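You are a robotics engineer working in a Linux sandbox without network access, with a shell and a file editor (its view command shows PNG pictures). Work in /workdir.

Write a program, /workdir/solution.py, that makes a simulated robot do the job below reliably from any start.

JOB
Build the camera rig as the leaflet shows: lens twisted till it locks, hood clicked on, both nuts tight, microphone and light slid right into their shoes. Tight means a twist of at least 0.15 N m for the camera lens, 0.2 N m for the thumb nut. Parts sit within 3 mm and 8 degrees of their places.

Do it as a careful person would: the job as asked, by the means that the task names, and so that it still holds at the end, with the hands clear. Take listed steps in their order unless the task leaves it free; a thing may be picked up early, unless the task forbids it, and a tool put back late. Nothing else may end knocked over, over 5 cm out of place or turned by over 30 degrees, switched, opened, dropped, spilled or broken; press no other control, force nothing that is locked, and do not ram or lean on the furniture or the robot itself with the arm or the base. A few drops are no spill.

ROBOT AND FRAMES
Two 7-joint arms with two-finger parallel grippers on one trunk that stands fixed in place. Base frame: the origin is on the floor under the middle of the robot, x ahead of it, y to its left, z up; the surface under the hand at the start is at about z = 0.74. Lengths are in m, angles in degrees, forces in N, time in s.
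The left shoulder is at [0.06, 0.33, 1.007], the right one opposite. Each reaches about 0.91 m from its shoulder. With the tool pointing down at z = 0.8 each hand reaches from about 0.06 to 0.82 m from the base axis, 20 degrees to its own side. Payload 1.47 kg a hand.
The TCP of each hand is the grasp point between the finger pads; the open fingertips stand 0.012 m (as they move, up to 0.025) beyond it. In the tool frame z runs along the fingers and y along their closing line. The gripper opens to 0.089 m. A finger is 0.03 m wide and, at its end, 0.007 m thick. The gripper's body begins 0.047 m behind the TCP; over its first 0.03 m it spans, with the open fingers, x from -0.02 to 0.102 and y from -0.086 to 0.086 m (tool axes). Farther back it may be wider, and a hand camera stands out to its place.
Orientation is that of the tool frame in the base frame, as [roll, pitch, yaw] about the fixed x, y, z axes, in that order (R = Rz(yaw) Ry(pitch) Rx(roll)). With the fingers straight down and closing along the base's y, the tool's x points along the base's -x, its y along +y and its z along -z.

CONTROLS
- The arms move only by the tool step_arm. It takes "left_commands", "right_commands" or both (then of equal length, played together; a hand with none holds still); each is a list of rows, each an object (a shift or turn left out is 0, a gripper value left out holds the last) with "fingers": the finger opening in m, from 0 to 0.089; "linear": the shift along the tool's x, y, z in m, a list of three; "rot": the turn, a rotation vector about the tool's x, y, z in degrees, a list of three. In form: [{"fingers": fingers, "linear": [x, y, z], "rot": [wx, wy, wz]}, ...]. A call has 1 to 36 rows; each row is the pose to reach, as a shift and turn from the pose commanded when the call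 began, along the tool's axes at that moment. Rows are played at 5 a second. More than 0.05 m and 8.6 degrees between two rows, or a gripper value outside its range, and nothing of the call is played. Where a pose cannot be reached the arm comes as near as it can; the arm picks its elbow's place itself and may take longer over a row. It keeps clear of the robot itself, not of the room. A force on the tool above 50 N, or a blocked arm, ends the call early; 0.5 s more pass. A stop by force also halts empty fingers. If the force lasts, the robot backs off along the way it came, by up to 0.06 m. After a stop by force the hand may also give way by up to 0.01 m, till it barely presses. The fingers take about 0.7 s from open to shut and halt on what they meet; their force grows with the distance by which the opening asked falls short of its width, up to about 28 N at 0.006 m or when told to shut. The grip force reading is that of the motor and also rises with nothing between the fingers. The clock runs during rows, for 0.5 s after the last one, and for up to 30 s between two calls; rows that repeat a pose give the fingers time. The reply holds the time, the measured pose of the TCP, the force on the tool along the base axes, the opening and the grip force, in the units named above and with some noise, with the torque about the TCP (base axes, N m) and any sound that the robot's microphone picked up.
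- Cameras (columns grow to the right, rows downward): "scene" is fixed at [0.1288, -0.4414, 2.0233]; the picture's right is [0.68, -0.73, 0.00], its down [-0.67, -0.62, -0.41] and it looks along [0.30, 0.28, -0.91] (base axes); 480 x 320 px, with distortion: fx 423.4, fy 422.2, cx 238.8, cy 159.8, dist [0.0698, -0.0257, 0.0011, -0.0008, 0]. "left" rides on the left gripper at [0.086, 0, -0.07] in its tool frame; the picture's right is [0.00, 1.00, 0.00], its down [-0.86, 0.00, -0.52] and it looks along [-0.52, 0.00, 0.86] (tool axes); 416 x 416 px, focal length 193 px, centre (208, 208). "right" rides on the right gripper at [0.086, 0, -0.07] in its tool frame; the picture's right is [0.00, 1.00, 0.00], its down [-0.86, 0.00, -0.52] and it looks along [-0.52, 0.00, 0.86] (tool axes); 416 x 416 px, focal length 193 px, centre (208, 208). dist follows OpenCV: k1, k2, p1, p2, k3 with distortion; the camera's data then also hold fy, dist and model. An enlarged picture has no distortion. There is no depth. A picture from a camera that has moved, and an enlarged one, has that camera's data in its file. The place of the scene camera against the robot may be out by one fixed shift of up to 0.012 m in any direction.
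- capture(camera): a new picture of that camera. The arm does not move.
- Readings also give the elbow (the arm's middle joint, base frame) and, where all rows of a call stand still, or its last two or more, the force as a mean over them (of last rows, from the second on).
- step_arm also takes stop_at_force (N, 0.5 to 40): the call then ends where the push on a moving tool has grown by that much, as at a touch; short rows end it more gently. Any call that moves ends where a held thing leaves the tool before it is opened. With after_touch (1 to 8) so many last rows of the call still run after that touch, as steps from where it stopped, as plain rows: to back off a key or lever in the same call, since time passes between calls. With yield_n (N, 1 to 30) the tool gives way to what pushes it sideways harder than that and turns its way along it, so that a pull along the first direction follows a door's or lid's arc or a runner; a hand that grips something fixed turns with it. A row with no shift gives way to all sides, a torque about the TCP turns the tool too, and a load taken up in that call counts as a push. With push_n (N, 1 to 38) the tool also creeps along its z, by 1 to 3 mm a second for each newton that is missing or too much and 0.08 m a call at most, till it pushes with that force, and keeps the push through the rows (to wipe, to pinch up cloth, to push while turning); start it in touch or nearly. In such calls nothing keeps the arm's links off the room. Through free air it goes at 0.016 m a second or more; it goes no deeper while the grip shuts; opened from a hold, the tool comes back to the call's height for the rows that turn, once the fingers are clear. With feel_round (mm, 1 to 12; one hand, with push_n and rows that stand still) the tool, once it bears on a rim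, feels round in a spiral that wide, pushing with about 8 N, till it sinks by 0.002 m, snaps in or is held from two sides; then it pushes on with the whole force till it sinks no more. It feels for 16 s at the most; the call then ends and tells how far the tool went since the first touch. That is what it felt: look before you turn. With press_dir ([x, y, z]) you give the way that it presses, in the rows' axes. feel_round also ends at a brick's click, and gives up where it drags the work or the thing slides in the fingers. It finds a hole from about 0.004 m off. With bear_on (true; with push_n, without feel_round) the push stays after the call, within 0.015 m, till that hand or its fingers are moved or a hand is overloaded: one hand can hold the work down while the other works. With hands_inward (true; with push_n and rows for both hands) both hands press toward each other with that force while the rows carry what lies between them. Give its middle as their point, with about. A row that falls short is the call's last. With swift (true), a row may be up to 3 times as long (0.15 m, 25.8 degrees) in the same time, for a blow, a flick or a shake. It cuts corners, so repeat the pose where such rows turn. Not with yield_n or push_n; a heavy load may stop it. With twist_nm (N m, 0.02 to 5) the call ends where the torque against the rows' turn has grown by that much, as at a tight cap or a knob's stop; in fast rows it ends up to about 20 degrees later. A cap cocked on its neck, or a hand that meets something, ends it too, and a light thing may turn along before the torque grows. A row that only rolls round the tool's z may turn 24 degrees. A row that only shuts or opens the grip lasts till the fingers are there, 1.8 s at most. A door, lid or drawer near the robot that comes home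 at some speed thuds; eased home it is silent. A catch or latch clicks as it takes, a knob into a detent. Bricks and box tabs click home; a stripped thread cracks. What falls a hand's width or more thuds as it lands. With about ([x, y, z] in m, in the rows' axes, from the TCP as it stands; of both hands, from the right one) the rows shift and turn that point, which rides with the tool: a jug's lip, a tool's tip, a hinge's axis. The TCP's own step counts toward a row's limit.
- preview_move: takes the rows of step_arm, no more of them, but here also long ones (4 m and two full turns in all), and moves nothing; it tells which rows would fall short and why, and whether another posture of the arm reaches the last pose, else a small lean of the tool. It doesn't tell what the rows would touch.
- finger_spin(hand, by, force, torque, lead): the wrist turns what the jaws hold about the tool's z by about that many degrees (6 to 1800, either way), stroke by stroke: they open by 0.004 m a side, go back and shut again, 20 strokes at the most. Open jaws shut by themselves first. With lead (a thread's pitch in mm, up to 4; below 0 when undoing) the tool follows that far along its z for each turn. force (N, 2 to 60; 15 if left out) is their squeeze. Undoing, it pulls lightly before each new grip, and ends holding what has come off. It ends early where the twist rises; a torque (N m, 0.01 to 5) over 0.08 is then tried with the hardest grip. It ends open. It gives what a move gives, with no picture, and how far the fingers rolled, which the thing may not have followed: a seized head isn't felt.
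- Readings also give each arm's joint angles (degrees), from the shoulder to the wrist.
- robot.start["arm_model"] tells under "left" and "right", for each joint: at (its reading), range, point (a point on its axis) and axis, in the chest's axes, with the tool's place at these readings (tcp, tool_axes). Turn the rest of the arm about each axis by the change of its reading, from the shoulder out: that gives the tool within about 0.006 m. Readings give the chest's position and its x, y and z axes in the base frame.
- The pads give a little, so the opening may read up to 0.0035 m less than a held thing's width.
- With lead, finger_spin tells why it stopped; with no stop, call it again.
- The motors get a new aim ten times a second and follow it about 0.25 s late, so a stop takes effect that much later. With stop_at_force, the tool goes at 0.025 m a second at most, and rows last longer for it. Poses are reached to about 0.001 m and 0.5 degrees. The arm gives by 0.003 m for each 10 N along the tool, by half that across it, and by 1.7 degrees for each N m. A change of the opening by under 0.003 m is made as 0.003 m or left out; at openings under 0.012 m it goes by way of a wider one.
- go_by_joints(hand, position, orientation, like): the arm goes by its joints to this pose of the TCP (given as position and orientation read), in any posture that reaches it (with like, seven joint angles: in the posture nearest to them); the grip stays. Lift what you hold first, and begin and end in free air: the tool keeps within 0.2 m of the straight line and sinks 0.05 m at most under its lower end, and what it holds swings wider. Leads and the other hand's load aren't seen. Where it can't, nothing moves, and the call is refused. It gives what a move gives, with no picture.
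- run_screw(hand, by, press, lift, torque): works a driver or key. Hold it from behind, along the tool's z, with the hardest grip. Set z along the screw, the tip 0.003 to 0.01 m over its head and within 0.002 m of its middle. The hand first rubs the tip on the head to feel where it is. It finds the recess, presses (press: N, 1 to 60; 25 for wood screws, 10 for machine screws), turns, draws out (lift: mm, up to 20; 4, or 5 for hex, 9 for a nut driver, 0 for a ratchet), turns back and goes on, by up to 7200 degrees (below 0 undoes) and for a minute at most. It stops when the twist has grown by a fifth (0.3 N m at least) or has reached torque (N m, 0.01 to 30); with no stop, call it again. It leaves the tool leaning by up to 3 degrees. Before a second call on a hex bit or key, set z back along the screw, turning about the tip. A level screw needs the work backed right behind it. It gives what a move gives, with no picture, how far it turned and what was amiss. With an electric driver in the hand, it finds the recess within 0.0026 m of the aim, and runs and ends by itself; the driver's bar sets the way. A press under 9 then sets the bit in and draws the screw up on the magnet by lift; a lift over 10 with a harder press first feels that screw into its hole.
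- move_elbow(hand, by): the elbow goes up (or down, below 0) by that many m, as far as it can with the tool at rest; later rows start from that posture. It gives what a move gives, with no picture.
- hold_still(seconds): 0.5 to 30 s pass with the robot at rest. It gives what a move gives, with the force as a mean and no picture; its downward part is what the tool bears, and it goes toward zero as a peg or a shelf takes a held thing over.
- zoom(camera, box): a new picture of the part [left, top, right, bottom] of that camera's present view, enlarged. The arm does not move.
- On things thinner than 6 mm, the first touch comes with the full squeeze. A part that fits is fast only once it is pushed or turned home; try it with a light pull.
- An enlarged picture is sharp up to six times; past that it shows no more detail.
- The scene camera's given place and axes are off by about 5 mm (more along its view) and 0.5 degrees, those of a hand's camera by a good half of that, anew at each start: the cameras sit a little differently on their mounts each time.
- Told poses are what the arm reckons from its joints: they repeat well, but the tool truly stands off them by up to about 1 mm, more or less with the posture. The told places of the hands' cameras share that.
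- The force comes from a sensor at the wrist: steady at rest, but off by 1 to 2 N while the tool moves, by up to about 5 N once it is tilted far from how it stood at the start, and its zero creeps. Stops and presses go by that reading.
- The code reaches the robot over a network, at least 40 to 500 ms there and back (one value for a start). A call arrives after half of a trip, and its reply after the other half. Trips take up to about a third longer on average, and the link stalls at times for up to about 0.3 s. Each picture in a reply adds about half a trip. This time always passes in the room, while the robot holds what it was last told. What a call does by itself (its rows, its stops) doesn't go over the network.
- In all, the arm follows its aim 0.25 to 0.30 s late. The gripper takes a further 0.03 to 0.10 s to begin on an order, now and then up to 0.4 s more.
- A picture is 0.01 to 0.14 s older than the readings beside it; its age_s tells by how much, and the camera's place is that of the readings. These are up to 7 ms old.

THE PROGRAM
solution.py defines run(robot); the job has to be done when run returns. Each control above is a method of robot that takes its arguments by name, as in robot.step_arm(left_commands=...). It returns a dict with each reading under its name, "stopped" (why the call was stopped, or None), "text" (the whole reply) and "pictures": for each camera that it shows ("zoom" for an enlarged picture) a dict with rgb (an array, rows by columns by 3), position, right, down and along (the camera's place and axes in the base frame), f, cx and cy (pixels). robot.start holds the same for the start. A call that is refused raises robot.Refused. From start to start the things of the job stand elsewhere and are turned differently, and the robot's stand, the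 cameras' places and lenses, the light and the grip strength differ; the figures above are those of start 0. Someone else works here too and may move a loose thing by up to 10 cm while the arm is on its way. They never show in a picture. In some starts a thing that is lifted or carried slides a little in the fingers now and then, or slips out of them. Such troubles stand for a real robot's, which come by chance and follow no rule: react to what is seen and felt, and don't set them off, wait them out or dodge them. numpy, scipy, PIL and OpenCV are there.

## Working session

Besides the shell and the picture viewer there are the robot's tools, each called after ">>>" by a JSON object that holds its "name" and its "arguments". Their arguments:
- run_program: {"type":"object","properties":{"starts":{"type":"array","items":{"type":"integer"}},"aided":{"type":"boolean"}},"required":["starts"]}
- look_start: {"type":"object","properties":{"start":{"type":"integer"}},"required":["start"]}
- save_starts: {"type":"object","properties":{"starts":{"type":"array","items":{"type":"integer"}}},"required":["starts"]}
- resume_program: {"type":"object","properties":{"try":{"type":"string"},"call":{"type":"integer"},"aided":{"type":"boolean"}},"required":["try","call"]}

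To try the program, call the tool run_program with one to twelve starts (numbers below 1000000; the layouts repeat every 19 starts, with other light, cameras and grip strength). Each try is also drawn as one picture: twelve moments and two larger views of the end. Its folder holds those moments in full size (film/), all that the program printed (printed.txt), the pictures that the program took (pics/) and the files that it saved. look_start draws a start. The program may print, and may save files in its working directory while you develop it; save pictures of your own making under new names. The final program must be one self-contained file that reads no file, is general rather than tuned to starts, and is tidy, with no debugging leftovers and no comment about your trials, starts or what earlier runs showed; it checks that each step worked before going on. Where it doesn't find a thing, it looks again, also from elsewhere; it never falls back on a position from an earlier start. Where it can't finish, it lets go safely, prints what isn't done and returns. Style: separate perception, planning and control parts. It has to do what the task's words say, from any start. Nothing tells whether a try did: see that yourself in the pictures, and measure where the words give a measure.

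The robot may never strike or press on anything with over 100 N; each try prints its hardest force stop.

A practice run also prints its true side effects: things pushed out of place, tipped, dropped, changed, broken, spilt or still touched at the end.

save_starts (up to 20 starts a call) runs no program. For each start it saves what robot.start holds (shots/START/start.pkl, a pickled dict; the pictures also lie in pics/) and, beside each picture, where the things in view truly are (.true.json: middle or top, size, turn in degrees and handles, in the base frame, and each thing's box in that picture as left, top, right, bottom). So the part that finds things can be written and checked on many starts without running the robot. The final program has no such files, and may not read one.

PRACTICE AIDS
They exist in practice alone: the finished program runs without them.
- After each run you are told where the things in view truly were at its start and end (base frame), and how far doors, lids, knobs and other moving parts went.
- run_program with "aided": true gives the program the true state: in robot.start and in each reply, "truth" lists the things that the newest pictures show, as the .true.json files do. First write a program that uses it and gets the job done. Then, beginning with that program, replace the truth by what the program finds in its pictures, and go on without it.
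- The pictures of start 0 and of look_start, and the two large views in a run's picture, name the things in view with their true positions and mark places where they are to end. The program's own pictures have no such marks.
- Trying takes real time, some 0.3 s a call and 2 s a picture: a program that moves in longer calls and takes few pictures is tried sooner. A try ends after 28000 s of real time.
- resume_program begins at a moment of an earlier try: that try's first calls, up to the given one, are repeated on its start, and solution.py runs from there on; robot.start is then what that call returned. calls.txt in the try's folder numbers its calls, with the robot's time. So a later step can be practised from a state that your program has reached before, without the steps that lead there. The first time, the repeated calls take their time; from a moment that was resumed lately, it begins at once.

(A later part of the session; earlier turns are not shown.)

```bash
cd /workdir && cat src/10_shape.py src/30_vision.py src/40_kin.py
```

```text
# ======================================================================================
# Models of the things
# ======================================================================================

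class Shape:
    """A thing as convex solids (which hide and collide) and edges (which are seen); built in mm."""

    SPACING = 1.5

    def __init__(self):
        self.solids, self.paints, self.colour = [], [], "dark"
        self.edges = np.zeros((0, 10))
        self.flanks = np.zeros((0, 8))

    def paint(self, colour):
        """Sets the colour of the solids that are added from here on."""
        self.colour = colour
        return self

    def solid(self, corners, at=np.eye(4)):
        self.solids.append(apply(at, np.asarray(corners, float) * MM))
        self.paints.append(self.colour)
        return self

    def _edge(self, points, tangents, outward, rounding, at):
        ones = np.ones((len(points), 1))
        rows = np.hstack([apply(at, points * MM), ones * tangents @ at[:3, :3].T,
                          ones * outward @ at[:3, :3].T, ones * rounding * MM])
        self.edges = np.vstack([self.edges, rows])

    def line(self, a, b, outward=(0, 0, 0), rounding=0.0, at=np.eye(4)):
        a, b = np.array(a, float), np.array(b, float)
        length = np.linalg.norm(b - a)
        n = max(1, int(round(length / (self.SPACING * (1 + length / 150)))) - 1)
        s = (np.arange(n)[:, None] + 1) / (n + 1)
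        self._edge(a + s * (b - a), unit(b - a), unit(outward), rounding, at)
        return self

    def circle(self, radius, z, at=np.eye(4)):
        a = np.linspace(0, 2 * np.pi, max(20, int(2 * np.pi * radius / self.SPACING)), endpoint=False)
        c, s = np.cos(a), np.sin(a)
        self._edge(np.column_stack([radius * c, radius * s, z + 0 * a]), np.column_stack([-s, c, 0 * a]),
                   np.zeros(3), 0.0, at)
        return self

    def box(self, xs, ys, zs, rounding=0.0, seen=True, at=np.eye(4)):
        low, high = np.sort([xs, ys, zs], 1).T
        middle, half = (low + high) / 2, (high - low) / 2 - rounding
        signs = np.array(list(itertools.product((-1, 1), repeat=3)))
        self.solid([middle + s * (half + rounding * e) for s in signs for e in np.eye(3)], at)
        for s, e in itertools.product(signs, np.eye(3)):
            if seen and s @ e < 0:
                self.line(middle + s * half, middle + (s + 2 * e) * half, s + e, rounding, at)
        return self

    def prism(self, polygon, z0, z1, at=np.eye(4)):
        self.solid([(*p, z) for p in polygon for z in (z0, z1)], at)
        for a, b in zip(polygon, polygon[1:] + polygon[:1]):
            self.line((*a, z0), (*b, z0), at=at).line((*a, z1), (*b, z1), at=at).line((*a, z0), (*a, z1), at=at)
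        return self

    def turned(self, profile, bore=0.0, at=np.eye(4)):
        """A convex body of revolution about z from (radius, z) pairs, with a bore if it is a ring."""
        a = np.linspace(0, 2 * np.pi, 25)
        rays = np.column_stack([np.cos(a), np.sin(a)])
        if bore:
            section = profile + [(bore + 0.3, profile[0][1]), (bore + 0.3, profile[-1][1])]
            for k in range(0, 24, 2):
                self.solid([(*(r * e), z) for r, z in section for e in rays[k:k + 3]], at)
        else:
            self.solid([(*(r * e), z) for r, z in profile for e in rays[1:]], at)
        for (r0, z0), (r1, z1) in zip(profile, profile[1:]):
            n = max(1, int(round((z1 - z0) / self.SPACING)))
            rows = [[*apply(at, (0, 0, (z0 + s * (z1 - z0)) * MM)), *at[:3, 2], (r0 + s * (r1 - r0)) * MM,
                     (r0 - r1) / (z1 - z0)] for s in (np.arange(n) + 0.5) / n]
            self.flanks = np.vstack([self.flanks, rows])
        return self

    def cylinder(self, radius, z0, z1, bore=0.0, at=np.eye(4)):
        self.turned([(radius, z0), (radius, z1)], bore, at)
        for r, z in itertools.product([radius, bore] if bore else [radius], (z0, z1)):
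            self.circle(r, z, at)
        return self

    def planes(self):
        """The faces of all solids as rows (normal, offset), and where each solid's rows begin."""
        faces = [np.unique(ConvexHull(s).equations.round(6), axis=0) for s in self.solids]
        return np.vstack(faces), np.cumsum([0] + [len(f) for f in faces[:-1]])

    def cloud(self):
        """Points all over the solids' faces."""
        points, spacing = [], 4 * MM
        for solid in self.solids:
            for a, b, c in solid[ConvexHull(solid).simplices]:
                n = int(max(np.linalg.norm(b - a), np.linalg.norm(c - a)) / spacing) + 1
                u, v = np.nonzero(np.add.outer(np.arange(n + 1), np.arange(n + 1)) <= n)
                points.append(a + np.outer(u / n, b - a) + np.outer(v / n, c - a))
        points = np.vstack(points)
        points = points[np.argsort(-np.linalg.norm(points - points.mean(0), axis=1))]
        return points[np.unique(np.round(points / spacing), axis=0, return_index=True)[1]]

    def crossings(self, points, eyes, grown=0.0):
        """For each point and solid, how far along the line to the eye it leaves the solid; 0 if it misses."""
        planes, first = self.planes
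        height = (points @ planes[:, :3].T + planes[:, 3] - grown).astype(np.float32)
        climb = ((eyes - points) @ planes[:, :3].T).astype(np.float32)
        meet = -height / np.where(np.abs(climb) < 1e-9, 1e-9, climb)
        enter = np.maximum.reduceat(np.where(climb <= -1e-9, meet, 0), first, axis=1)
        leave = np.minimum.reduceat(np.where(climb > -1e-9, meet, 1), first, axis=1)
        return np.where(np.maximum(enter, 0) < np.minimum(leave, 1), leave, 0)

    def hides(self, points, eye, grown):
        """Which points lie behind the solids, grown by that much, as seen from the eye."""
        corners = np.vstack(self.solids)
        ray = np.where(eye == points, 1e-9, eye - points)
        ends = np.stack([corners.min(0) - abs(grown) - points, corners.max(0) + abs(grown) - points]) / ray
        hidden = np.maximum(ends.min(0).max(1), 0) < np.minimum(ends.max(0).min(1), 1)
        if hidden.any():
            hidden[hidden] = self.crossings(points[hidden], eye, grown).any(1)
        return hidden

    def contours(self, eye):
        """All points that may make an edge from the eye, the directions across them, and which do."""
        p, outward, rounding = self.edges[:, :3], self.edges[:, 6:9], self.edges[:, 9:]
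        across = np.cross(self.edges[:, 3:6], unit(p - eye))
        oblique = np.linalg.norm(across, axis=1) > 0.25
        across = unit(across)
        side = np.sum(across * outward, 1, keepdims=True)
        on_contour = np.abs(side) > 0.72
        points, normals = [p + rounding * np.where(on_contour, across * np.sign(side), outward)], [across]
        valid = [oblique & (on_contour | (rounding < 0.7 * MM))[:, 0]]
        centre, axis, radius, slope = np.split(self.flanks, [3, 6, 7], axis=1)
        height = np.sum((eye - centre) * axis, 1, keepdims=True)
        radial = eye - centre - height * axis
        c = (radius - slope * height) / np.maximum(np.linalg.norm(radial, axis=1, keepdims=True), 1e-9)
        for way in (-1, 1):
            e = c * unit(radial) + way * np.sqrt(np.maximum(1 - c * c, 0)) * np.cross(axis, unit(radial))
            points.append(centre + radius * e)
            normals.append(unit(e + slope * axis))
            valid.append(np.abs(c[:, 0]) < 0.9)
        return np.vstack(points), np.vstack(normals), np.concatenate(valid)

    def outline(self, eye):
        """The edge points that show from the eye, each with the direction across its edge."""
        points, normals, keep = self.contours(eye)
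        keep[keep] = ~self.hides(points[keep], eye, -0.25 * MM)
        return points[keep], normals[keep]


# ======================================================================================
# Perception: pictures and the fitting of edges
# ======================================================================================

def camera_pose(picture):
    axes = np.column_stack([picture["right"], picture["down"], picture["along"]])
    return pose(Rotation.from_matrix(axes).as_matrix(), picture["position"])


class View:
    """A picture of a hand's camera.

    told is the camera's pose as the robot gives it, error the known part of the arm's error in that, and
    doubt the size of the rest in mm. grippers are the shapes and poses of the hands when it was taken.
    """

    def __init__(self, picture, hand, grippers):
        self.hand, self.grippers, self.told = hand, grippers, camera_pose(picture)
        self.error, self.doubt = np.eye(4), 0.5
        self.rgb = np.asarray(picture["rgb"])
        self.image = cv2.GaussianBlur(np.sqrt(self.rgb.astype(np.float32) + 4) * 16, (0, 0), 0.7)
        self.f = float(picture["f"])
        self.centre = np.array([picture["cx"], picture["cy"]], float) - 0.5

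    @property
    def camera(self):
        return self.told @ self.hand.flaw @ self.error

    def project(self, points):
        """Pixels of points given in the camera's frame."""
        return points[..., :2] / np.maximum(points[..., 2:], 1e-3) * self.f + self.centre

    def holds(self, pixels, margin=0):
        size = np.array(self.rgb.shape[1::-1]) - 1
        return ((pixels >= margin) & (pixels <= size - margin)).all(-1)

    def open_pixels(self):
        """Which pixels show the room and not a gripper."""
        mask = np.ones(self.rgb.shape[:2], np.uint8)
        for shape, at in self.grippers:
            for solid in shape.solids:
                corners = apply(inverse(self.told) @ at, solid)
                if corners[:, 2].min() > 0.01:
                    cv2.fillConvexPoly(mask, cv2.convexHull(self.project(corners).astype(np.int32)), 0)
        mask[int(self.centre[1] + 0.7 * self.f):] = 0
        return cv2.erode(mask, np.ones((11, 11), np.uint8))

    def homography(self, plane):
        """Takes the coordinates (u, v, 1) of a plane, given by its two steps and its origin, to pixels."""
        camera = self.camera
        lens = np.array([[self.f, 0, self.centre[0]], [0, self.f, self.centre[1]], [0, 0, 1]])
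        return lens @ camera[:3, :3].T @ np.column_stack([plane[0], plane[1], plane[2] - camera[:3, 3]])

    def sample(self, image, pixels):
        pixels = pixels.astype(np.float32)
        return cv2.remap(image, pixels[..., 0], pixels[..., 1], cv2.INTER_LINEAR, borderMode=cv2.BORDER_REPLICATE)

    def edge_maps(self):
        """How clear an edge each pixel is, from 0 to 1, across each of eight directions."""
        down, right = np.gradient(cv2.GaussianBlur(self.image, (0, 0), 0.8), axis=(0, 1))
        slopes = [np.linalg.norm(right * np.cos(a) + down * np.sin(a), axis=2) for a in np.arange(8) * np.pi / 8]
        return [np.clip((2 * slopes[k] - slopes[k - 4]) / 6 - 0.3, 0, 1).astype(np.float32) for k in range(8)]

    def edge_strength(self, pixels, normals, blur):
        """The edge maps at sets of pixels, each pixel in the direction of its normal."""
        directions = np.round(np.arctan2(normals[:, 1], normals[:, 0]) / (np.pi / 8)).astype(int) % 8
        strength = np.zeros(pixels.shape[:2], np.float32)
        for k in np.unique(directions):
            edges = cv2.GaussianBlur(self.edge_maps[k], (0, 0), 0.7 * blur)
            strength[:, directions == k] = self.sample(np.sqrt(edges), pixels[:, directions == k])
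        return strength * self.holds(pixels)


class Outline:
    """The edges of one shape in one view.

    placing(x) is the shape's pose in the camera's frame; it depends on the unknowns x that are listed.
    """

    CONTRAST = 2.0

    def __init__(self, view, shape, placing, unknowns, covers):
        self.view, self.shape, self.placing, self.unknowns, self.covers = view, shape, placing, unknowns, covers

    def trace(self, x):
        """Works out which edge points show when the unknowns are x."""
        t = self.placing(x)
        points, across = self.shape.outline(inverse(t)[:3, 3])
        seen = apply(t, points)
        keep = self.view.holds(self.view.project(seen), 4) & (seen[:, 2] > 0.03)
        for shape, at in self.covers:
            if keep.any():
                keep[keep] = ~shape.hides(apply(inverse(at), seen[keep]), inverse(at)[:3, 3], 1.0 * MM)
        self.points, seen = points[keep], seen[keep]
        self.normals = unit((across[keep] @ t[:3, :3].T)[:, :2])
        self.scale = self.view.f / seen[:, 2]

    def pixels(self, x):
        return self.view.project(apply(self.placing(x), self.points))

    def search(self, x, reach):
        """Finds for each point the picture's edge within that many metres across it."""
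        start = self.pixels(x)
        self.found = start
        self.strength = self.hits = np.zeros(len(start))
        if not len(start):
            return
        window = np.maximum(reach * self.scale, 1.5)[:, None]
        half = int(min(window.max(), 60)) + 2
        steps = np.arange(-half, half + 1.0)
        line = start[:, None] + steps[:, None] * self.normals[:, None]
        side = self.normals[:, None, ::-1] * (1, -1)
        profile = sum(self.view.sample(self.view.image, line + k * side) for k in (-1.5, 0, 1.5)) / 3
        slope = np.linalg.norm(np.gradient(profile, axis=1), axis=2) / np.sqrt(3)
        left, middle, right = slope[:, :-2], slope[:, 1:-1], slope[:, 2:]
        peak = (middle >= left) & (middle > right) & (np.abs(steps[1:-1]) <= window)
        merit = peak * np.sqrt(middle) * np.exp(-(steps[1:-1] / window) ** 2)
        pick = np.arange(len(start)), merit.argmax(1)
        a, b, c = left[pick], middle[pick], right[pick]
        offset = steps[1:-1][pick[1]] + np.clip(0.5 * (c - a) / np.maximum(2 * b - a - c, 1e-6), -0.5, 0.5)
        self.found = start + offset[:, None] * self.normals
        self.strength = (merit[pick] > 0) * np.clip((b - 0.4 * self.CONTRAST) / self.CONTRAST, 0, 1)

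    def misfit(self, x):
        """How far each point is from its edge, in metres."""
        return np.sum((self.pixels(x) - self.found) * self.normals, 1) / self.scale

    def slopes(self, x, spread):
        """How the misfits change with each unknown, counted in its spread."""
        here, slopes = self.misfit(x), np.zeros((len(self.points), len(x)))
        for k in self.unknowns[spread[self.unknowns] > 0]:
            slopes[:, k] = (self.misfit(x + 1e-3 * spread * (np.arange(len(x)) == k)) - here) / 1e-3
        return slopes


def fit_edges(outlines, spread, reaches):
    """Finds the unknowns that lay the outlines on the pictures' edges.

    spread is how far each unknown may be expected from 0; reaches are the search distances in mm,
    one for each round.
    """
    x, traced = np.zeros(len(spread)), np.inf
    for reach in np.array(reaches) * MM:
        for outline in outlines:
            if reach < 0.6 * traced or reach > 3 * MM:
                outline.trace(x)
            outline.search(x, reach)
        traced = reach if reach < 0.6 * traced else traced
        used = [o for o in outlines if len(o.points)]
        if not used:
            break
        strength = np.concatenate([o.strength for o in used])
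        pixel = 1 / np.concatenate([o.scale for o in used])
        r = np.concatenate([o.misfit(x) for o in used])
        jacobian = np.vstack([o.slopes(x, spread) for o in used])
        step = np.zeros(len(x))
        for width in (0.6, 0.45, 0.3, 0.3):
            outlier = (r + jacobian @ step) / np.hypot(width * reach, 0.5 * pixel)
            weight = strength / (pixel ** 2 + (0.25 * MM) ** 2) / (1 + outlier ** 2) ** 2
            normal = jacobian.T @ (jacobian * weight[:, None]) + np.eye(len(x))
            step = -np.linalg.solve(normal, jacobian.T @ (weight * r) + x / np.maximum(spread, 1e-12))
        x = x + step * spread
        for o in used:
            o.hits = o.strength * (np.abs(o.misfit(x)) < np.hypot(0.4 * MM, 0.9 / o.scale))
    return x

# ======================================================================================
# Planning: arm kinematics
# ======================================================================================

def rotations(axis, angles):
    """A stack of rotations about the y axis (1) or the z axis (2); angles in radians."""
    c, s = np.cos(angles), np.sin(angles)
    r = np.zeros(np.shape(angles) + (3, 3))
    i, j = (2, 0) if axis == 1 else (0, 1)
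    r[..., axis, axis] = 1
    r[..., i, i] = r[..., j, j] = c
    r[..., j, i], r[..., i, j] = s, -s
    return r


class Kinematics:
    """Forward and closed-form inverse kinematics of one arm; the last joint is the free one."""

    UPPER = np.array([0.0525, 0, 0.293])
    FORE = np.array([-0.0775, 0, 0.3425])
    HAND = np.array([-0.076, 0, 0.2468])
    TOOL = np.diag([-1.0, -1.0, 1.0])

    def __init__(self, start, hand):
        model = start["arm_model"][hand]
        self.shoulder = np.array(start["chest position"]) + model["point"][0]
        self.limits = np.array(model["range"], float)
        self.side = 1.0 if hand == "left" else -1.0
        self.signs = np.where(np.arange(7) % 2 == 0, np.sign(model["axis"][0][2]), 1.0)

    def forward(self, joints):
        """The tool's pose, and the places of the shoulder, the elbow and the wrist."""
        q = np.radians(joints) * self.signs
        r = rotations(2, q[0]) @ rotations(1, q[1]) @ rotations(2, q[2])
        elbow = self.shoulder + r @ self.UPPER
        r = r @ rotations(1, q[3])
        wrist = elbow + r @ self.FORE
        r = r @ rotations(2, q[4]) @ rotations(1, q[5])
        tool = pose(r @ rotations(2, q[6]) @ self.TOOL, wrist + r @ self.HAND)
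        return tool, np.array([self.shoulder, elbow, wrist])

    def postures(self, tool):
        """All postures that reach a pose, and how awkward each is."""
        q7 = np.radians(np.arange(-172.0, 173.0, 2.0))
        r6 = tool[:3, :3] @ self.TOOL @ rotations(2, -q7)
        span = tool[:3, 3] - r6 @ self.HAND - self.shoulder
        a, b = np.linalg.norm(self.UPPER), np.linalg.norm(self.FORE)
        bend = (np.sum(span ** 2, 1) - a * a - b * b) / (2 * a * b)
        from_other = np.linalg.norm((span + 2 * self.shoulder * EY)[:, :2], axis=1)
        keep = (np.abs(bend) < 0.985) & (from_other > 0.22)
        q7, r6, u, bend = q7[keep], r6[keep], unit(span[keep]), np.arccos(bend[keep])
        q4 = bend + np.arctan2(*self.UPPER[::2]) - np.arctan2(*self.FORE[::2])
        r4 = rotations(1, q4)
        u3 = unit(self.UPPER + r4 @ self.FORE)
        v3 = np.cross(EY, u3)
        along, across = np.sum(r4[:, :, 2] * u3, 1), np.sum(r4[:, :, 2] * v3, 1)
        y6 = r6[:, :, 1]
        lean = np.sum(y6 * u, 1)
        e1 = unit(y6 - lean[:, None] * u)
        c = -along * lean / (across * np.sqrt(np.maximum(1 - lean ** 2, 1e-12)))
        s = np.sqrt(np.maximum(1 - c ** 2, 0))
        found, costs = [], []
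        for way in (1, -1):
            v = c[:, None] * e1 + way * s[:, None] * np.cross(u, e1)
            r3 = np.stack([u, v, np.cross(u, v)], 2) @ np.stack([u3, v3, np.cross(u3, v3)], 1)
            wrist = np.swapaxes(r3 @ r4, 1, 2) @ r6
            q5 = np.arctan2(-wrist[:, 0, 1], wrist[:, 1, 1])
            q6 = np.arctan2(-wrist[:, 2, 0], wrist[:, 2, 2])
            level = unit(np.cross(EZ, u))
            swivel = np.degrees(np.arctan2(r3[:, 2, 1], np.sum(r3[:, :, 1] * level, 1)))
            for flip in (1, -1):
                q2 = flip * np.arccos(np.clip(r3[:, 2, 2], -1, 1))
                q1 = np.arctan2(flip * r3[:, 1, 2], flip * r3[:, 0, 2])
                q3 = np.arctan2(flip * r3[:, 2, 1], -flip * r3[:, 2, 0])
                q = np.degrees(np.column_stack([q1, q2, q3, q4, q5, q6, q7])) * self.signs
                room = np.minimum(q - self.limits[:, 0], self.limits[:, 1] - q)
                good = (np.abs(c) < 1) & (room.min(1) > 4) & (np.abs(swivel) < 100)
                cost = (((swivel + self.side * 10) / 50) ** 2 + (q[:, 2] / 130) ** 2 + (q[:, 4] / 130) ** 2
                        + np.sum((np.maximum(35 - room, 0) / 20) ** 2, 1)
                        + (np.maximum(35 - np.degrees(bend), 0) / 15) ** 2
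                        + (np.maximum(20 - q[:, 5], 0) / 40) ** 2)
                found.append(q[good])
                costs.append(cost[good])
        return np.vstack(found), np.concatenate(costs)

    def best(self, tool, near=None, weight=1.0):
        """The most comfortable posture for a pose and its cost; None if there is none."""
        q, cost = self.postures(tool)
        if not len(q):
            return None, np.inf
        moved = 0 if near is None else weight * np.sum(((q - near) / 150) ** 2, 1)
        k = np.argmin(cost + moved)
        return q[k], cost[k]
```

```bash
cd /workdir && ls dev runs | head -120 && cat dev/mk.py dev/hook.py dev/lg.sh dev/rf.py dev/tp.py build.py 2>/dev/null
```

```text
dev:
col.py
crop.py
dims.py
ds.py
e1.py
e10.py
e2.py
e3.py
e4.py
e5.py
e6.py
e7.py
e8.py
e9.py
eye0.pkl
hook.py
lay.py
lg.sh
lib_old.py
mk.py
mo.py
rf.py
sh2.py
show.py
src_old
start0.py
sub.py
sv.py
sv2.py
t.py
tb.py
tc.py
tc2.py
tf.py
tf2.py
tools.py
tp.py
ts.py
tt.py
x.pkl
x0.py
x1.py
x2.py
x3.py
y1.py
y2.py
y3.py
z1.py

runs:
002_start0
003_start0
004_start0
005_start2
006_start0
007_start0
008_start0
009_start0
010_start0
011_start0
012_start0
013_start0
014_start0
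015_start0
016_start0
017_start0
018_start0
019_start0
020_start11
020_start12
020_start14
020_start16
020_start18
020_start2
020_start3
020_start5
020_start6
020_start9
021_start2
022_start0
023_start0
024_start0
025_start0
026_start0
027_start0
028_start0
029_start0
030_start0
031_start0
032_start0
033_start0
034_start1
034_start2
034_start3
034_start4
035_start1
035_start2
035_start3
035_start4
035_start5
035_start6
036_start3
037_start1
037_start13
037_start2
037_start5
037_start7
037_start8
038_start1
038_start5
038_start7
038_start8
039_start10
039_start11
039_start12
039_start13
039_start14
039_start15
039_start2
import sys,glob,pickle
sys.path.insert(0,'/workdir')
from build import build
a=dict(x.split('=') for x in sys.argv[1:])
res=None
if 'from' in a:
    r,k=a['from'].split(':'); d=glob.glob(f'/workdir/runs/{r}*')[0]; st=pickle.load(open(f'{d}/state{int(k):02d}.pkl','rb'))
    for p in st['start']['pictures'].values(): p['rgb']=[0]*len(p['rgb'])
    st['bare']=st['bare'].astype('float32'); st['clutter']=st['clutter'].astype('float32')
    res=pickle.dumps(st); print('resume',d.split('/')[-1],'call',st['n'])
open('/tmp/cfg.py','w').write(f"import base64,zlib\nRESUME={'zlib.decompress(base64.b64decode(%r))'%__import__('base64').b64encode(__import__('zlib').compress(res)) if res else None}\nUPTO={a.get('upto',99)}\nTRIES={a.get('tries',6)}\n")
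build(['/tmp/cfg.py','/workdir/dev/hook.py']+(['/workdir/dev/'+a['x']] if 'x' in a else [])); build(out='lib.py')

# ---- development hook
import time, pickle, traceback, sys, os
np.set_printoptions(precision=2,suppress=True,linewidth=200)
NAMES={'rig base':'base','video camera':'camera','battery pack':'battery','top bar':'bar','wooden grip':'grip','shotgun microphone':'microphone','video light':'light','amber filter':'filter','camera lens':'lens','lens hood':'hood','thumb nut':'nut'}
LOG=open('log.txt','w',buffering=1)
def log(*a): print(*a,file=LOG)
_print=print
def print(*a,**k):
    if not (a and a[0] in('twist','pull','face')): _print(*a,**k)
    if 'file' not in k: _print('##',*a,file=LOG)
PV=1
class Spy:
    def __init__(s,r,n=0):
        s.r=r; s.n=n; s.start=r.start; s.Refused=r.Refused; s.truth={}; s.t=0; s.W=None; s.stale={}; s.cpu=time.process_time()
    def __getattr__(s,name):
        def f(**kw):
            cpu=time.process_time()-s.cpu
            try: L=getattr(s.r,name)(**kw)
            except s.Refused as e:
                log('   REFUSED',name,e); raise
            finally: s.cpu=time.process_time()
            if name=='preview_move':
                log('       preview',L['text'][:150]); s.n+=PV; return L
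            s.n+=1; s.last=L
            who=[f.name for f in traceback.extract_stack()[:-1] if f.name not in('call','play','follow','f','run','attempt','<module>','<listcomp>','<lambda>','wrapped','_run_code','_run_module_as_main','__enter__','__exit__')][-3:]
            h=kw.get('hand') or kw.get('camera') or ('left' if 'left_commands' in kw else 'right' if 'right_commands' in kw else None)
            opt={k:v for k,v in kw.items() if k in('stop_at_force','push_n','feel_round','twist_nm','yield_n','by','torque','lead')}
            txt=''
            if 't' in L: s.t=L['t']
            for k in ([h] if h else ['left','right']):
                if k+'_position' in L:
                    txt+=' %s %s F%s g%.1f'%(k[0],np.array(L[k+'_position'])*1000,np.array(L.get(k+'_mean force',L[k+'_force'])),L[k+'_finger_gap']*1000)
            extra=[k[:260] for k in L['text'].split('\n') if ('out of reach' in k or not k.startswith(('left','right','chest','t:','stops so','picture','truth','stopped'))) and name not in('zoom','capture')]
            st=(L.get('stopped') or '').replace('the force on the tool ','').split('; the commanded')[0][:200]
            log('%d t%.0f%s %s %s'%(s.n,s.t,' cpu%.1f'%cpu if cpu>1 else '','>'.join(who),name if name!='step_arm' else ''),opt or '',txt,st,extra or '')
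            for t in L.get('truth') or []:
                k=NAMES.get(t['name'])
                if k and name in('zoom','capture'): s.truth.setdefault(s.n,[]).append((k,t))
            if s.W and name in('zoom','capture'):
                for t in s.W.known():
                    c=[(np.linalg.norm(np.array(u['centre'])-t.middle()),u) for k,u in s.truth.get(s.n,[]) if k==t.name.split()[-1]]
                    if c:
                        d,u=min(c,key=lambda c:c[0]); two=t.name.endswith(('nut','grip')) and len(c)<2 and d>0.105
                        if d>(0.0035 if isinstance(t.carrier,Hand) else 0.007) and not two and abs(d-s.stale.get(t.name,0))>0.002 and s.n>30:
                            s.stale[t.name]=d; log('       STALE',t.name,'in hand' if isinstance(t.carrier,Hand) else '',(t.middle()-u['centre'])*1000,'tilt',u.get('tilt'))
            return L
        return f
def truth_err(t):
    c=[(np.linalg.norm(np.array(u['centre'])-t.middle()),u) for k,u in SPY.truth.get(SPY.n,[]) if k==t.name.split()[-1]]
    if not c: return ''
    u=min(c,key=lambda c:c[0])[1]
    b=angle_between(t.pose[:3,2],EZ)
    return 'err%s'%((t.middle()-u['centre'])*1000).round(1)+(' TILT %.0f true %s'%(b,u.get('tilt')) if abs(b-u.get('tilt',b))>2.5 else '')
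SHOT=[0]
def overlay(views,things,tag):
    ims=[]
    for v in views[:3]:
        im=cv2.resize((255*(v.rgb/255.)**0.75).astype(np.uint8),None,fx=1.5,fy=1.5,interpolation=cv2.INTER_CUBIC)
        for k,t in enumerate(things):
            at=inverse(v.camera)@t.pose
            o=Outline(v,t.shape,lambda x:at,None,[(sh,inverse(v.camera)@w) for sh,w in v.grippers+[(u.shape,u.pose) for u in SPY.W.known() if u is not t]]); o.trace(0)
            for p in o.pixels(0): cv2.circle(im,tuple(int(a) for a in ((p+0.5)*1.5-0.5)*16),12,[(0,255,0),(255,0,255),(0,255,255),(255,255,0)][k%4],-1,cv2.LINE_AA,4)
        ims.append(im)
    os.makedirs('ov',exist_ok=True)
    cv2.imwrite('ov/%03d_%s.jpg'%(SPY.n,tag),np.hstack(ims)[...,::-1])
def watch(name):
    old=getattr(Eyes,name)
    def wrapped(self,views,*a,**k):
        W=SPY.W; thing=a[0] if a else W.base; before=thing.pose; os.makedirs('fit',exist_ok=True); self.sup=[]
        pickle.dump(dict(name=name,thing=thing.name,views=[(cv2.imencode('.png',v.rgb)[1],v.told,v.f,v.centre,v.hand.name) for v in views],
            hands=[(h.pose,h.gap,h.mount,h.flaw) for h in W.hands],things={n:(getattr(t.carrier,'name',None),t.local,t.found,t.width) for n,t in W.things.items()},truth=SPY.truth.get(SPY.n,[])),open('fit/%03d_%s.pkl'%(SPY.n,name),'wb'))
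        r=old(self,views,*a,**k)
        d=difference(before,thing.pose)
        log('      ',name,thing.name,'moved %.1f mm %.1f deg'%(d[0]*1000,d[1]),self.sup,truth_err(thing))
        if name!='locate_rig' or not r:
            overlay(views,[t for t in W.known() if t.carrier or t in (thing,W.base)],name+'_'+thing.name.replace(' ','_'))
        return r
    setattr(Eyes,name,wrapped)
for n in ('locate','locate_held','locate_rig','misplacement'): watch(n)
_t=Eyes.track
def trk(self,*a):
    r=_t(self,*a); self.sup.append(round(float(r),2)); return r
Eyes.track=trk; Eyes.sup=[]
_find=Chart.find
def cf(self,thing,*a):
    r=_find(self,thing,*a); log('       find',thing.name,'%.2f'%r[0],None if r[1] is None else (r[1][:3,3]*1000,round(yaw_of(r[1])),round(r[1][2,2],1))); return r
Chart.find=cf
_se=Eyes.search
def se(self,chart,things,rests=None):
    W=SPY.W
    if SPY.n>60:
        os.makedirs('fit',exist_ok=True)
        tru=[u for n in sorted(SPY.truth) if n>SPY.n-26 for u in SPY.truth[n]]
        pickle.dump(dict(name='search',thing=things[0].name if things else 'base',views=[(cv2.imencode('.png',v.rgb)[1],v.told,v.f,v.centre,v.hand.name) for v in chart.views],grippers=[[(at) for _,at in v.grippers] for v in chart.views],
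            hands=[(h.pose,h.gap,h.mount,h.flaw) for h in W.hands],things={n:(getattr(t.carrier,'name',None),t.local,t.found,t.width) for n,t in W.things.items()},truth=tru,clutter=W.clutter,bare=W.bare),open('fit/%03d_search.pkl'%SPY.n,'wb'))
        for t in things: log('       truly',t.name,[(u['centre'],u['yaw'],u.get('tilt')) for k,u in tru if k==t.name.split()[-1]][-2:])
    return _se(self,chart,things,rests)
Eyes.search=se
_tr=Planner.transfer
def tr(self,thing,*a):
    r=_tr(self,thing,*a)
    if sys._getframe(1).f_code.co_name=='bring': log('       plan',thing.name,r and [(x.hand.name,'tilt %.0f'%angle_between(x.poses[-1][:3,2],-EZ),'tcp',x.grasp.tool[:3,3]*1000,'gap %.0f'%(x.gap*1000)) for x in (r[0],r[2]) if x],r and bool(r[1]))
    return r
Planner.transfer=tr
_lw=Planner.low_ways
def lw(self,hand,target):
    n=0
    for w in _lw(self,hand,target):
        n+=1; log('       low way',[round(p[2,3]*1000) for p in [hand.aim]+w],'turn %.0f'%difference(hand.aim,target)[1]); yield w
    log('       NO LOW WAY after',n)
Planner.low_ways=lw
def dump(b,k):
    W=b.world
    st=dict(k=k,n=SPY.n,clutter=W.clutter,bare=W.bare,hands=[(h.aim,h.mount,h.flaw) for h in W.hands],things={n:(getattr(t.carrier,'name',None),t.local,t.found,t.width) for n,t in W.things.items()},start={a:SPY.start[a] for a in('arm_model','chest position','pictures')})
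    pickle.dump(st,open('state%02d.pkl'%k,'wb')); log('STATE',k,'call',SPY.n)
def restore(b,st):
    W=b.world; W.clutter,W.bare=st['clutter'],st['bare']
    for h,v in zip(W.hands,st['hands']): h.aim,h.mount,h.flaw=v
    for n,(c,l,f,w) in st['things'].items():
        t=W.things[n]; t.carrier=W.things.get(c) or {h.name:h for h in W.hands}.get(c); t.local,t.found,t.width=l,f,w
        if t.fitted: t.local=t.seat
def run(robot):
    global SPY
    st=pickle.loads(RESUME) if RESUME else None
    SPY=Spy(robot,st['n'] if st else 0)
    if st: SPY.start={**robot.start,**st['start']}
    b=Builder(SPY); SPY.W=b.world; b.TRIES=TRIES
    t0=time.time()
    try:
        if st: restore(b,st)
        else: b.survey(); print('lost',[t.name for t in b.world.lost()])
        for k,(step,thing) in enumerate(b.steps()):
            if st and k<st['k']: continue
            dump(b,k)
            if k>=UPTO: break
            b.attempt(step,thing)
        else: dump(b,k+1)
        if 'extra' in globals(): extra(b)
    except Trouble as e: print('GAVE UP',e)
    except Exception: print('CRASH',traceback.format_exc()[-600:])
    print('real %.0f cpu %.0f'%(time.time()-t0,time.process_time()))
#!/bin/bash
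# lg.sh RUN FROM TO : compact log
f=$(ls -d /workdir/runs/$1*|head -1)/log.txt
awk -v a=${2:-0} -v b=${3:-99999} '/^[0-9]+ t/{n=$1} n>=a&&n<=b' $f | grep -v "look zoom\|look capture" | sed 's/  */ /g; s/stopped in row/STOP/; s/ (left hand)//; s/ (right hand)//; s/changed by as much as was asked/force/; s/stop_at_force/saf/' | cut -c1-${W:-200}
# replay fits offline: rf.py RUN [pattern]
import sys,glob,pickle,time
sys.path.insert(0,'/workdir')
from build import build; build(out='lib.py')
from lib import *
np.set_printoptions(precision=1,suppress=True,linewidth=200)
W=World(); E=Eyes.__new__(Eyes); E.world=W
def load(f):
    d=pickle.load(open(f,'rb'))
    for h,v in zip(W.hands,d['hands']): h.pose,h.gap,h.mount,h.flaw=v
    H={h.name:h for h in W.hands}
    for n,(c,l,fo,w) in d['things'].items():
        t=W.things[n]; t.carrier=W.things.get(c) or H.get(c); t.local,t.found,t.width=l,fo,w
        if t.fitted: t.local=t.seat
    views=[]
    for png,told,f,c,hn in d['views']:
        pic=dict(rgb=cv2.imdecode(png,1),f=f,cx=c[0]+0.5,cy=c[1]+0.5,right=told[:3,0],down=told[:3,1],along=told[:3,2],position=told[:3,3])
        views.append(View(pic,H[hn],[(gripper_shape(round(h.gap,3)),h.pose) for h in W.hands]))
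    return d,views
def err(t,d):
    c=[(np.linalg.norm(np.array(u['centre'])-t.middle()),u) for k,u in d['truth'] if k==t.name.split()[-1]]
    return ((t.middle()-min(c,key=lambda c:c[0])[1]['centre'])*1000) if c else np.full(3,np.nan)
_t=Eyes.track
def tr(self,*a):
    r=_t(self,*a); self.sup.append(round(float(r),2)); return r
Eyes.track=tr
if __name__=='__main__':
  rng=np.random.default_rng(0)
  for run in sys.argv[1].split(','):
    for f in sorted(glob.glob('/workdir/runs/%s*/fit/*%s*.pkl'%(run,sys.argv[2] if len(sys.argv)>2 else ''))):
        d,views=load(f); name=d['name']
        if name=='misplacement': continue
        t=W.base if name=='locate_rig' else W.things[d['thing']]
        def go():
            E.sup=[]
            return E.locate_rig(views) if name=='locate_rig' else getattr(E,name)(views,t)
        t0=time.time(); b=t.pose; go(); good=t.pose; dd=difference(b,good)
        out='%s %s %s sup%s moved %.1f/%.1f err%s %.1fs'%(run,f.split('/')[-1][:-4],t.name,E.sup,dd[0]*1000,dd[1],err(t,d),time.time()-t0)
        if len(sys.argv)>3:
            res=[]
            for k in range(int(sys.argv[3])):
                fr=Freedom.held(t) if name=='locate_held' else Freedom.resting(t)
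                v=np.zeros(6); v[fr.plane]=rng.uniform(-1,1,3)*(0.008,0.008,np.radians(12 if name=='locate_held' else 3))
                t.put(fr.axes@small_motion(v)@inverse(fr.axes)@good,t.carrier); go()
                res.append('%.1f/%.0f(%.2f)'%(1000*np.linalg.norm(t.middle()-apply(good,t.kind.middle)),angle_between(t.pose[:3,2],good[:3,2]) if t.kind.round else difference(t.pose,good)[1],max(E.sup)))
                t.put(good,t.carrier)
            out+=' | '+' '.join(res)
        print(out)
from ds import *
from lay import truth
def world(n):
    st=pickle.load(open(f'/workdir/shots/{n}/start.pkl','rb')); W=World(); tr=truth(n); set_truth(W,tr)
    class R: start=st
    Arms(R,W.hands); Eyes(R,W); P=Planner(W,st)
    for h in W.hands: h.joints=P.homes[h].joints; h.pose=h.aim=P.homes[h].poses[0]
    cl=np.vstack([t.cloud() for t in W.known()]); foot=cl[:,0].max()+0.02
    y, height = np.meshgrid(np.arange(-0.8, 0.5, 0.012), np.arange(0, 0.28, 0.01))
    pts=[np.column_stack([foot + 0.7 * height.ravel(), y.ravel(), TABLE_Z + height.ravel()])]
    for t in tr:
        if 'sail' in t['name']: pts.append(apply(flat_pose(*t['centre'][:2],t['yaw']),Shape().box((-25,25),(-66,66),(0,75)).cloud))
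    W.clutter=np.vstack(pts)
    W.bare=np.mgrid[cl[:,0].min():foot:0.0025,cl[:,1].min():cl[:,1].max():0.0025].reshape(2,-1).T
    return W,P
def desc(r): return 'NONE' if not r else '>'.join('%s%.0f'%(x.hand.name[0],angle_between(x.poses[-1][:3,2],-EZ)) for x in (r[0],r[2]))
if __name__=='__main__':
  for n in map(int,sys.argv[1:]):
    W,P=world(n); out=[]; t00=time.time()
    b=W.base
    out.append('cal%d,%d'%tuple(len(list(P.calibration_tour(h))) for h in W.hands)+' st%d,%d'%tuple(len(list(P.stations(h))) for h in W.hands))
    if b.pose[0,1]<0:
        s=table_site(b.pose@turn(EZ,180)); out.append('base '+desc(P.transfer(b,s))); b.put(s.seat)
    for t in list(W.things.values())[1:]:
        if t.name=='lens':
            for li in (P.in_the_way,P.hemmed_in):
                for u in li():
                    f=P.stopover(u); out.append('[aside %s %s]'%(u.name,f and desc(f[1])))
                    if f: u.put(f[0].seat); W.pair_up()
        W.pair_up()
        if t.known:
            t0=time.time(); site=rig_site(t)
            r=P.transfer(t,site); x=desc(r)
            if not r:
                f=P.stopover(t,site); x='via(%s)'%(f and desc(f[1]))
            if r and t.name=='hood':
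                pl=r[2]; h=pl.hand; h.pose=pl.poses[2]; h.joints=P.postures(h,pl.poses)[-1]; h.gap=0.057
                s=P.steadying(h.other,W.things['camera'],Fitter.CAMERA_HOLDS,[pl.poses[-1]]); x+=' hold%s'%(s and round(angle_between(s.poses[-1][:3,2],-EZ)))
                h.joints=P.homes[h].joints
            dt=time.time()-t0
            out.append('%s %s%s'%(t.name.split()[-1][:4],x,'(%.0fs)'%dt if dt>6 else ''))
        t.put(t.goal(),t.host)
    print(n,'|'.join(out),'%.0fs'%(time.time()-t00),flush=True)
import sys,glob
def build(extra=None,out='solution.py',upto='99'):
    s=''.join(open(f).read() for f in sorted(glob.glob('/workdir/src/*.py')) if f.split('/')[-1][:2]<=upto)
    for e in extra or []: s+='\n'+open(e).read()
    open('/workdir/'+out,'w').write(s.rstrip()+'\n')
if __name__=='__main__':
    build(sys.argv[1:])
    build(out='lib.py')
```

```bash
cd /workdir && cat runs/039_start6/printed.txt | head -30; grep -n "plan \|STATE\|##\|find\|truly" runs/039_start6/log.txt | cut -c1-220 | sed -n 1,80p
```

```text
lost []
lens: there is no way to bring the lens to its place
lens: there is no way to bring the lens to its place
lens: there is no way to bring the lens to its place
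lens: it slipped
GAVE UP the lens could not be dealt with
real 1119 cpu 167
27:       find base 0.62 (array([680.86, -38.93, 740.35]), -92, np.float64(1.0))
49:       find bar 0.75 (array([793.85, -33.37, 753.05]), -95, np.float64(1.0))
50:       find camera 0.69 (array([511.8 ,  37.3 , 739.63]), 153, np.float64(1.0))
51:       find light 0.73 (array([ 584.33, -301.23,  739.42]), -65, np.float64(1.0))
52:       find microphone 0.77 (array([430.15, 177.73, 739.73]), -78, np.float64(1.0))
53:       find battery 0.88 (array([ 411.76, -227.16,  739.41]), 73, np.float64(1.0))
54:       find filter 0.61 (array([ 694.54, -314.64,  744.02]), 77, np.float64(1.0))
55:       find left grip 0.92 (array([582.92, -58.44, 739.53]), 0, np.float64(1.0))
56:       find right grip 0.90 (array([776.72, 135.22, 739.41]), 0, np.float64(1.0))
57:       find lens 0.57 (array([489.62, -83.34, 738.61]), 0, np.float64(1.0))
58:       find hood 0.67 (array([ 561.91, -170.12,  739.52]), 0, np.float64(1.0))
59:       find left nut 0.93 (array([542.8 , 150.75, 739.62]), 0, np.float64(1.0))
60:       find right nut 0.86 (array([678.63, 182.41, 739.59]), 0, np.float64(1.0))
61:## lost []
62:STATE 0 call 47
63:STATE 1 call 47
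64:       plan battery [('right', 'tilt 15', 'tcp', array([-4.38,  0.  , 50.35]), 'gap 40'), ('right', 'tilt 15', 'tcp', array([-4.38,  0.  , 50.35]), 'gap 31')] False
103:STATE 2 call 75
104:       plan camera [('right', 'tilt 0', 'tcp', array([ 5.5 ,  0.  , 33.42]), 'gap 84'), ('left', 'tilt 15', 'tcp', array([-48.21,  30.96,  22.  ]), 'gap 53')] True
169:STATE 3 call 123
193:STATE 4 call 141
194:       plan lens None None
216:       plan lens None None
238:       plan lens None None
260:       plan lens None None
282:## lens: there is no way to bring the lens to its place
286:       plan lens None None
307:       plan lens None None
329:       plan lens None None
351:       plan lens None None
373:## lens: there is no way to bring the lens to its place
377:       plan lens None None
398:       plan lens None None
420:       plan lens None None
442:       plan lens None None
463:## lens: there is no way to bring the lens to its place
467:       plan lens None None
483:## lens: it slipped
487:## GAVE UP the lens could not be dealt with
488:## real 1119 cpu 167
```

```bash
cd /workdir && W=170 dev/lg.sh 039_start6 123 190; python3 dev/mo.py 039_start6 150 | tail -1; cat dev/mo.py
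```

```text
 locate_rig base moved 0.6 mm 0.1 deg [0.81] err[-0.9 0.2 -0.6]
 misplacement camera moved 0.2 mm 0.1 deg [np.float64(0.79), np.float64(0.7), np.float64(0.8)] err[-0.3 1.2 -1.4]
STATE 3 call 123
124 t253 cpu6.8 park>travel>rise r [ 514.7 13. 1000.5] F[ 0.2 -1. 0. ] g87.6 
125 t256 park>travel>swing go_by_joints r [ 330.1 -420.3 1100.2] F[0. 0. 0.5] g87.6 
126 t259 enter>travel>rise l [666.1 24.9 999.5] F[ 0.1 -0.4 0. ] g53.5 
127 t265 enter>travel>swing go_by_joints l [ 582.9 -58.4 1000.2] F[0. 0.3 0. ] g53.5 
128 t268 pick>enter>glide l [582.9 -58.1 880.2] F[-0.4 0.1 0.3] g49.6 
 locate right grip moved 0.9 mm 0.1 deg [0.85] err[-1.2 1.2 -1.1]
130 t270 bring>pick>glide l [582.6 -57.9 834.6] F[-0.1 0.4 0.2] g49.6 
 locate right grip moved 0.4 mm 0.1 deg [0.96] err[-0.9 1.1 -1.3]
132 t274 pick>close_in>touch {'saf': 6} l [582.9 -58.2 794. ] F[-0.2 0.5 0.3] g49.6 
133 t276 pick>grip>set_fingers l [582.9 -58.3 794.3] F[-0.15 0.52 0.32] g31.1 
134 t278 bring>pick>glide l [583.3 -58.5 824.3] F[ 0.1 0.2 -0.3] g31.1 
 locate_held right grip moved 0.3 mm 0.2 deg [0.95] err[-0.2 1.1 -1.5]
 low way [824, 844, 860, 876, 836] turn 0
 preview every row is in reach
137 t282 set_down>carry>glide l [437.1 -2.9 835.8] F[-0.2 0.4 -0.2] g31.1 
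138 t286 set_aside>set_down>touch {'saf': np.float64(3.2)} l [436.9 -3.1 794.2] F[0.2 0.4 0.3] g31.1 STOP 13: force 
139 t287 set_down>let_go>set_fingers l [436.9 -3.1 794.1] F[-0.01 0.46 0.2 ] g40.3 
140 t289 let_go>back_off>glide l [436.4 -3.2 853.8] F[-0.2 0.4 -0.3] g40.3 
 locate right grip moved 1.4 mm 0.1 deg [0.9] err[-0.8 0.6 -1.4]
STATE 4 call 141
 plan lens None None
142 t322 cpu39.7 enter>travel>rise l [ 437.6 -3.8 1000. ] F[-0.1 0.3 -0.4] g40.3 
143 t324 enter>travel>swing go_by_joints l [ 489.7 -84.1 1000.9] F[-0.2 0.6 0. ] g40.3 
144 t328 pick>enter>glide l [489.7 -83.6 860.4] F[ 0.1 0.5 -0.4] g72.5 
 locate lens moved 0.4 mm 0.0 deg [0.9] err[-0.6 0.7 -1.3]
146 t331 bring>pick>glide l [489.1 -83.1 816.5] F[-0.1 0.7 -0.1] g72.5 
 locate lens moved 0.3 mm 0.1 deg [0.89] err[-0.8 0.7 -1.4]
148 t334 pick>close_in>touch {'saf': 6} l [489.2 -83.8 775.6] F[-0.2 0.4 0.1] g72.5 
149 t336 pick>grip>set_fingers l [489.3 -83.8 776. ] F[-0.19 0.53 0.06] g52.9 
150 t338 bring>pick>glide l [488.8 -83.4 806. ] F[-0.3 0.4 -1.6] g52.9 
 locate_held lens moved 0.9 mm 0.0 deg [0.9] err[-1. 0.6 -1.8]
 low way [806, 806, 812, 817, 817] turn 0
 preview every row is in reach
153 t341 set_down>carry>glide l [450.5 -97.1 817.2] F[-0.44 0.67 -1.3 ] g52.9 
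154 t345 set_aside>set_down>touch {'saf': np.float64(4.3)} l [450.7 -97.5 776. ] F[-0.2 0.6 -0.1] g52.9 STOP 13: force 
155 t346 set_down>let_go>set_fingers l [450.7 -97.5 776. ] F[-0.22 0.74 -0.18] g62.4 
156 t348 let_go>back_off>glide l [450.3 -97.5 836.4] F[-0.3 0.5 -0.1] g62.4 
 locate lens moved 1.3 mm 0.1 deg [0.91] err[-0.8 1.1 -1.4]
 plan lens None None
158 t359 cpu7.3 enter>travel>rise l [ 450.9 -98.3 1000.5] F[-0.3 0.3 -0.2] g62.4 
159 t363 enter>travel>swing go_by_joints l [ 449.8 -97.2 1000. ] F[-0.4 0.4 -0.3] g62.4 
160 t366 pick>enter>glide l [449.6 -96.8 860.5] F[-0.3 0.4 -0.1] g72.5 
 locate lens moved 0.2 mm 0.1 deg [0.93] err[-0.6 1. -1.4]
162 t369 bring>pick>glide l [450.6 -97.5 815.8] F[-0.3 0.4 0. ] g72.5 
 locate lens moved 0.4 mm 0.0 deg [0.93] err[-0.7 0.8 -1.7]
164 t372 pick>close_in>touch {'saf': 6} l [449.8 -97.3 775.1] F[-0.2 0.3 0.1] g72.5 
165 t374 pick>grip>set_fingers l [450. -97.4 775.6] F[-0.26 0.35 0.15] g53.5 
166 t376 bring>pick>glide l [450.2 -97.3 805.6] F[-0.1 0.4 -1.1] g53.5 
 locate_held lens moved 1.4 mm 0.3 deg [0.89] err[-0.9 0.2 -1.8]
 low way [806, 866, 881, 897, 817] turn 0
 preview every row is in reach
169 t382 set_down>carry>glide l [480.6 79.2 816.2] F[-0.2 0.3 -1.3] g53.5 
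170 t385 set_aside>set_down>touch {'saf': np.float64(4.3)} l [481.2 79.3 775.6] F[-0.1 0.2 0.1] g53.5 STOP 13: force 
171 t386 set_down>let_go>set_fingers l [481.1 79.3 775.5] F[-0.13 0.32 -0.2 ] g62.7 
172 t389 let_go>back_off>glide l [480.7 79.7 835.8] F[-0.1 0.4 -0.2] g62.7 
 locate lens moved 1.5 mm 0.1 deg [0.93] err[-0.5 0.7 -1.4]
 plan lens None None
174 t399 cpu6.9 enter>travel>rise l [481.1 79.1 999.9] F[-0.2 0.4 0.1] g62.7 
175 t402 enter>travel>swing go_by_joints l [481.1 79.6 999.8] F[-0.2 0.2 0. ] g62.7 
176 t405 pick>enter>glide l [481.4 79.6 861. ] F[-0.2 0.5 0. ] g72.0 
 locate lens moved 0.8 mm 0.0 deg [0.92] err[-1. 1.4 -1.2]
178 t408 bring>pick>glide l [481. 79.9 816. ] F[-0.2 0.3 0.3] g72.0 
 locate lens moved 0.3 mm 0.0 deg [0.93] err[-0.9 1.1 -1.3]
180 t411 pick>close_in>touch {'saf': 6} l [481. 80.4 775.9] F[-0.3 0.3 0.1] g72.0 
181 t413 pick>grip>set_fingers l [481.1 80.4 776.3] F[-0.37 0.38 0.24] g53.5 
182 t415 bring>pick>glide l [481. 80. 805.5] F[-0.4 0.2 -1.3] g53.5 
 locate_held lens moved 1.5 mm 0.3 deg [0.86] err[-1.6 0.6 -0.9]
 low way [806, 866, 882, 897, 817] turn 0
 preview every row is in reach
185 t421 set_down>carry>glide l [467.1 -90.5 817.1] F[-0.5 0.2 -1.4] g53.5 
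186 t424 set_aside>set_down>touch {'saf': np.float64(4.4)} l [467.1 -91.4 776.3] F[-0.2 0.3 0.2] g53.5 STOP 13: force 
187 t425 set_down>let_go>set_fingers l [467.1 -91.4 776.3] F[-0.27 0.39 0.07] g62.7 
188 t428 let_go>back_off>glide l [466.6 -91. 836.3] F[-0.1 0.2 0.1] g62.7 
 locate lens moved 1.4 mm 0.1 deg [0.92] err[-1.3 1.1 -1.3]
 plan lens None None
190 t437 cpu6.4 enter>travel>rise l [ 466.4 -91.4 1000.4] F[-0.5 0.6 -0.2] g62.7 
import sys,glob,cv2,numpy as np
# montage: run prefix, then call numbers or patterns
d=sorted(glob.glob('/workdir/runs/%s*'%sys.argv[1]))[0]
fs=[]
for p in sys.argv[2:]:
    f=sorted(glob.glob(d+'/ov/%s*'%p)) if not p.startswith(('film','pics')) else sorted(glob.glob(d+'/'+p+'*.png'))
    fs+=f[-1:]
ims=[]
for f in fs:
    im=cv2.imread(f); s=480/im.shape[0]; im=cv2.resize(im,None,fx=s,fy=s,interpolation=cv2.INTER_AREA)
    cv2.putText(im,f.split('/')[-1][:-4],(4,14),0,0.45,(0,255,255),1); ims.append(im)
rows=[];cur=[]
for im in ims:
    if sum(i.shape[1] for i in cur)+im.shape[1]>1450 and cur: rows.append(cur);cur=[]
    cur.append(im)
rows.append(cur)
W=max(sum(i.shape[1] for i in r) for r in rows)
out=np.vstack([np.pad(np.hstack(r),((0,0),(0,W-sum(i.shape[1] for i in r)),(0,0))) for r in rows])
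cv2.imwrite('/workdir/pics/m.png',out)Traceback (most recent call last):
  File "/workdir/dev/mo.py", line 18, in <module>
    out=np.vstack([np.pad(np.hstack(r),((0,0),(0,W-sum(i.shape[1] for i in r)),(0,0))) for r in rows])
                          ~~~~~~~~~^^^
    return _nx.concatenate(arrs, 1, dtype=dtype, casting=casting)
           ~~~~~~~~~~~~~~~^^^^^^^^^^^^^^^^^^^^^^^^^^^^^^^^^^^^^^^
ValueError: need at least one array to concatenate
```

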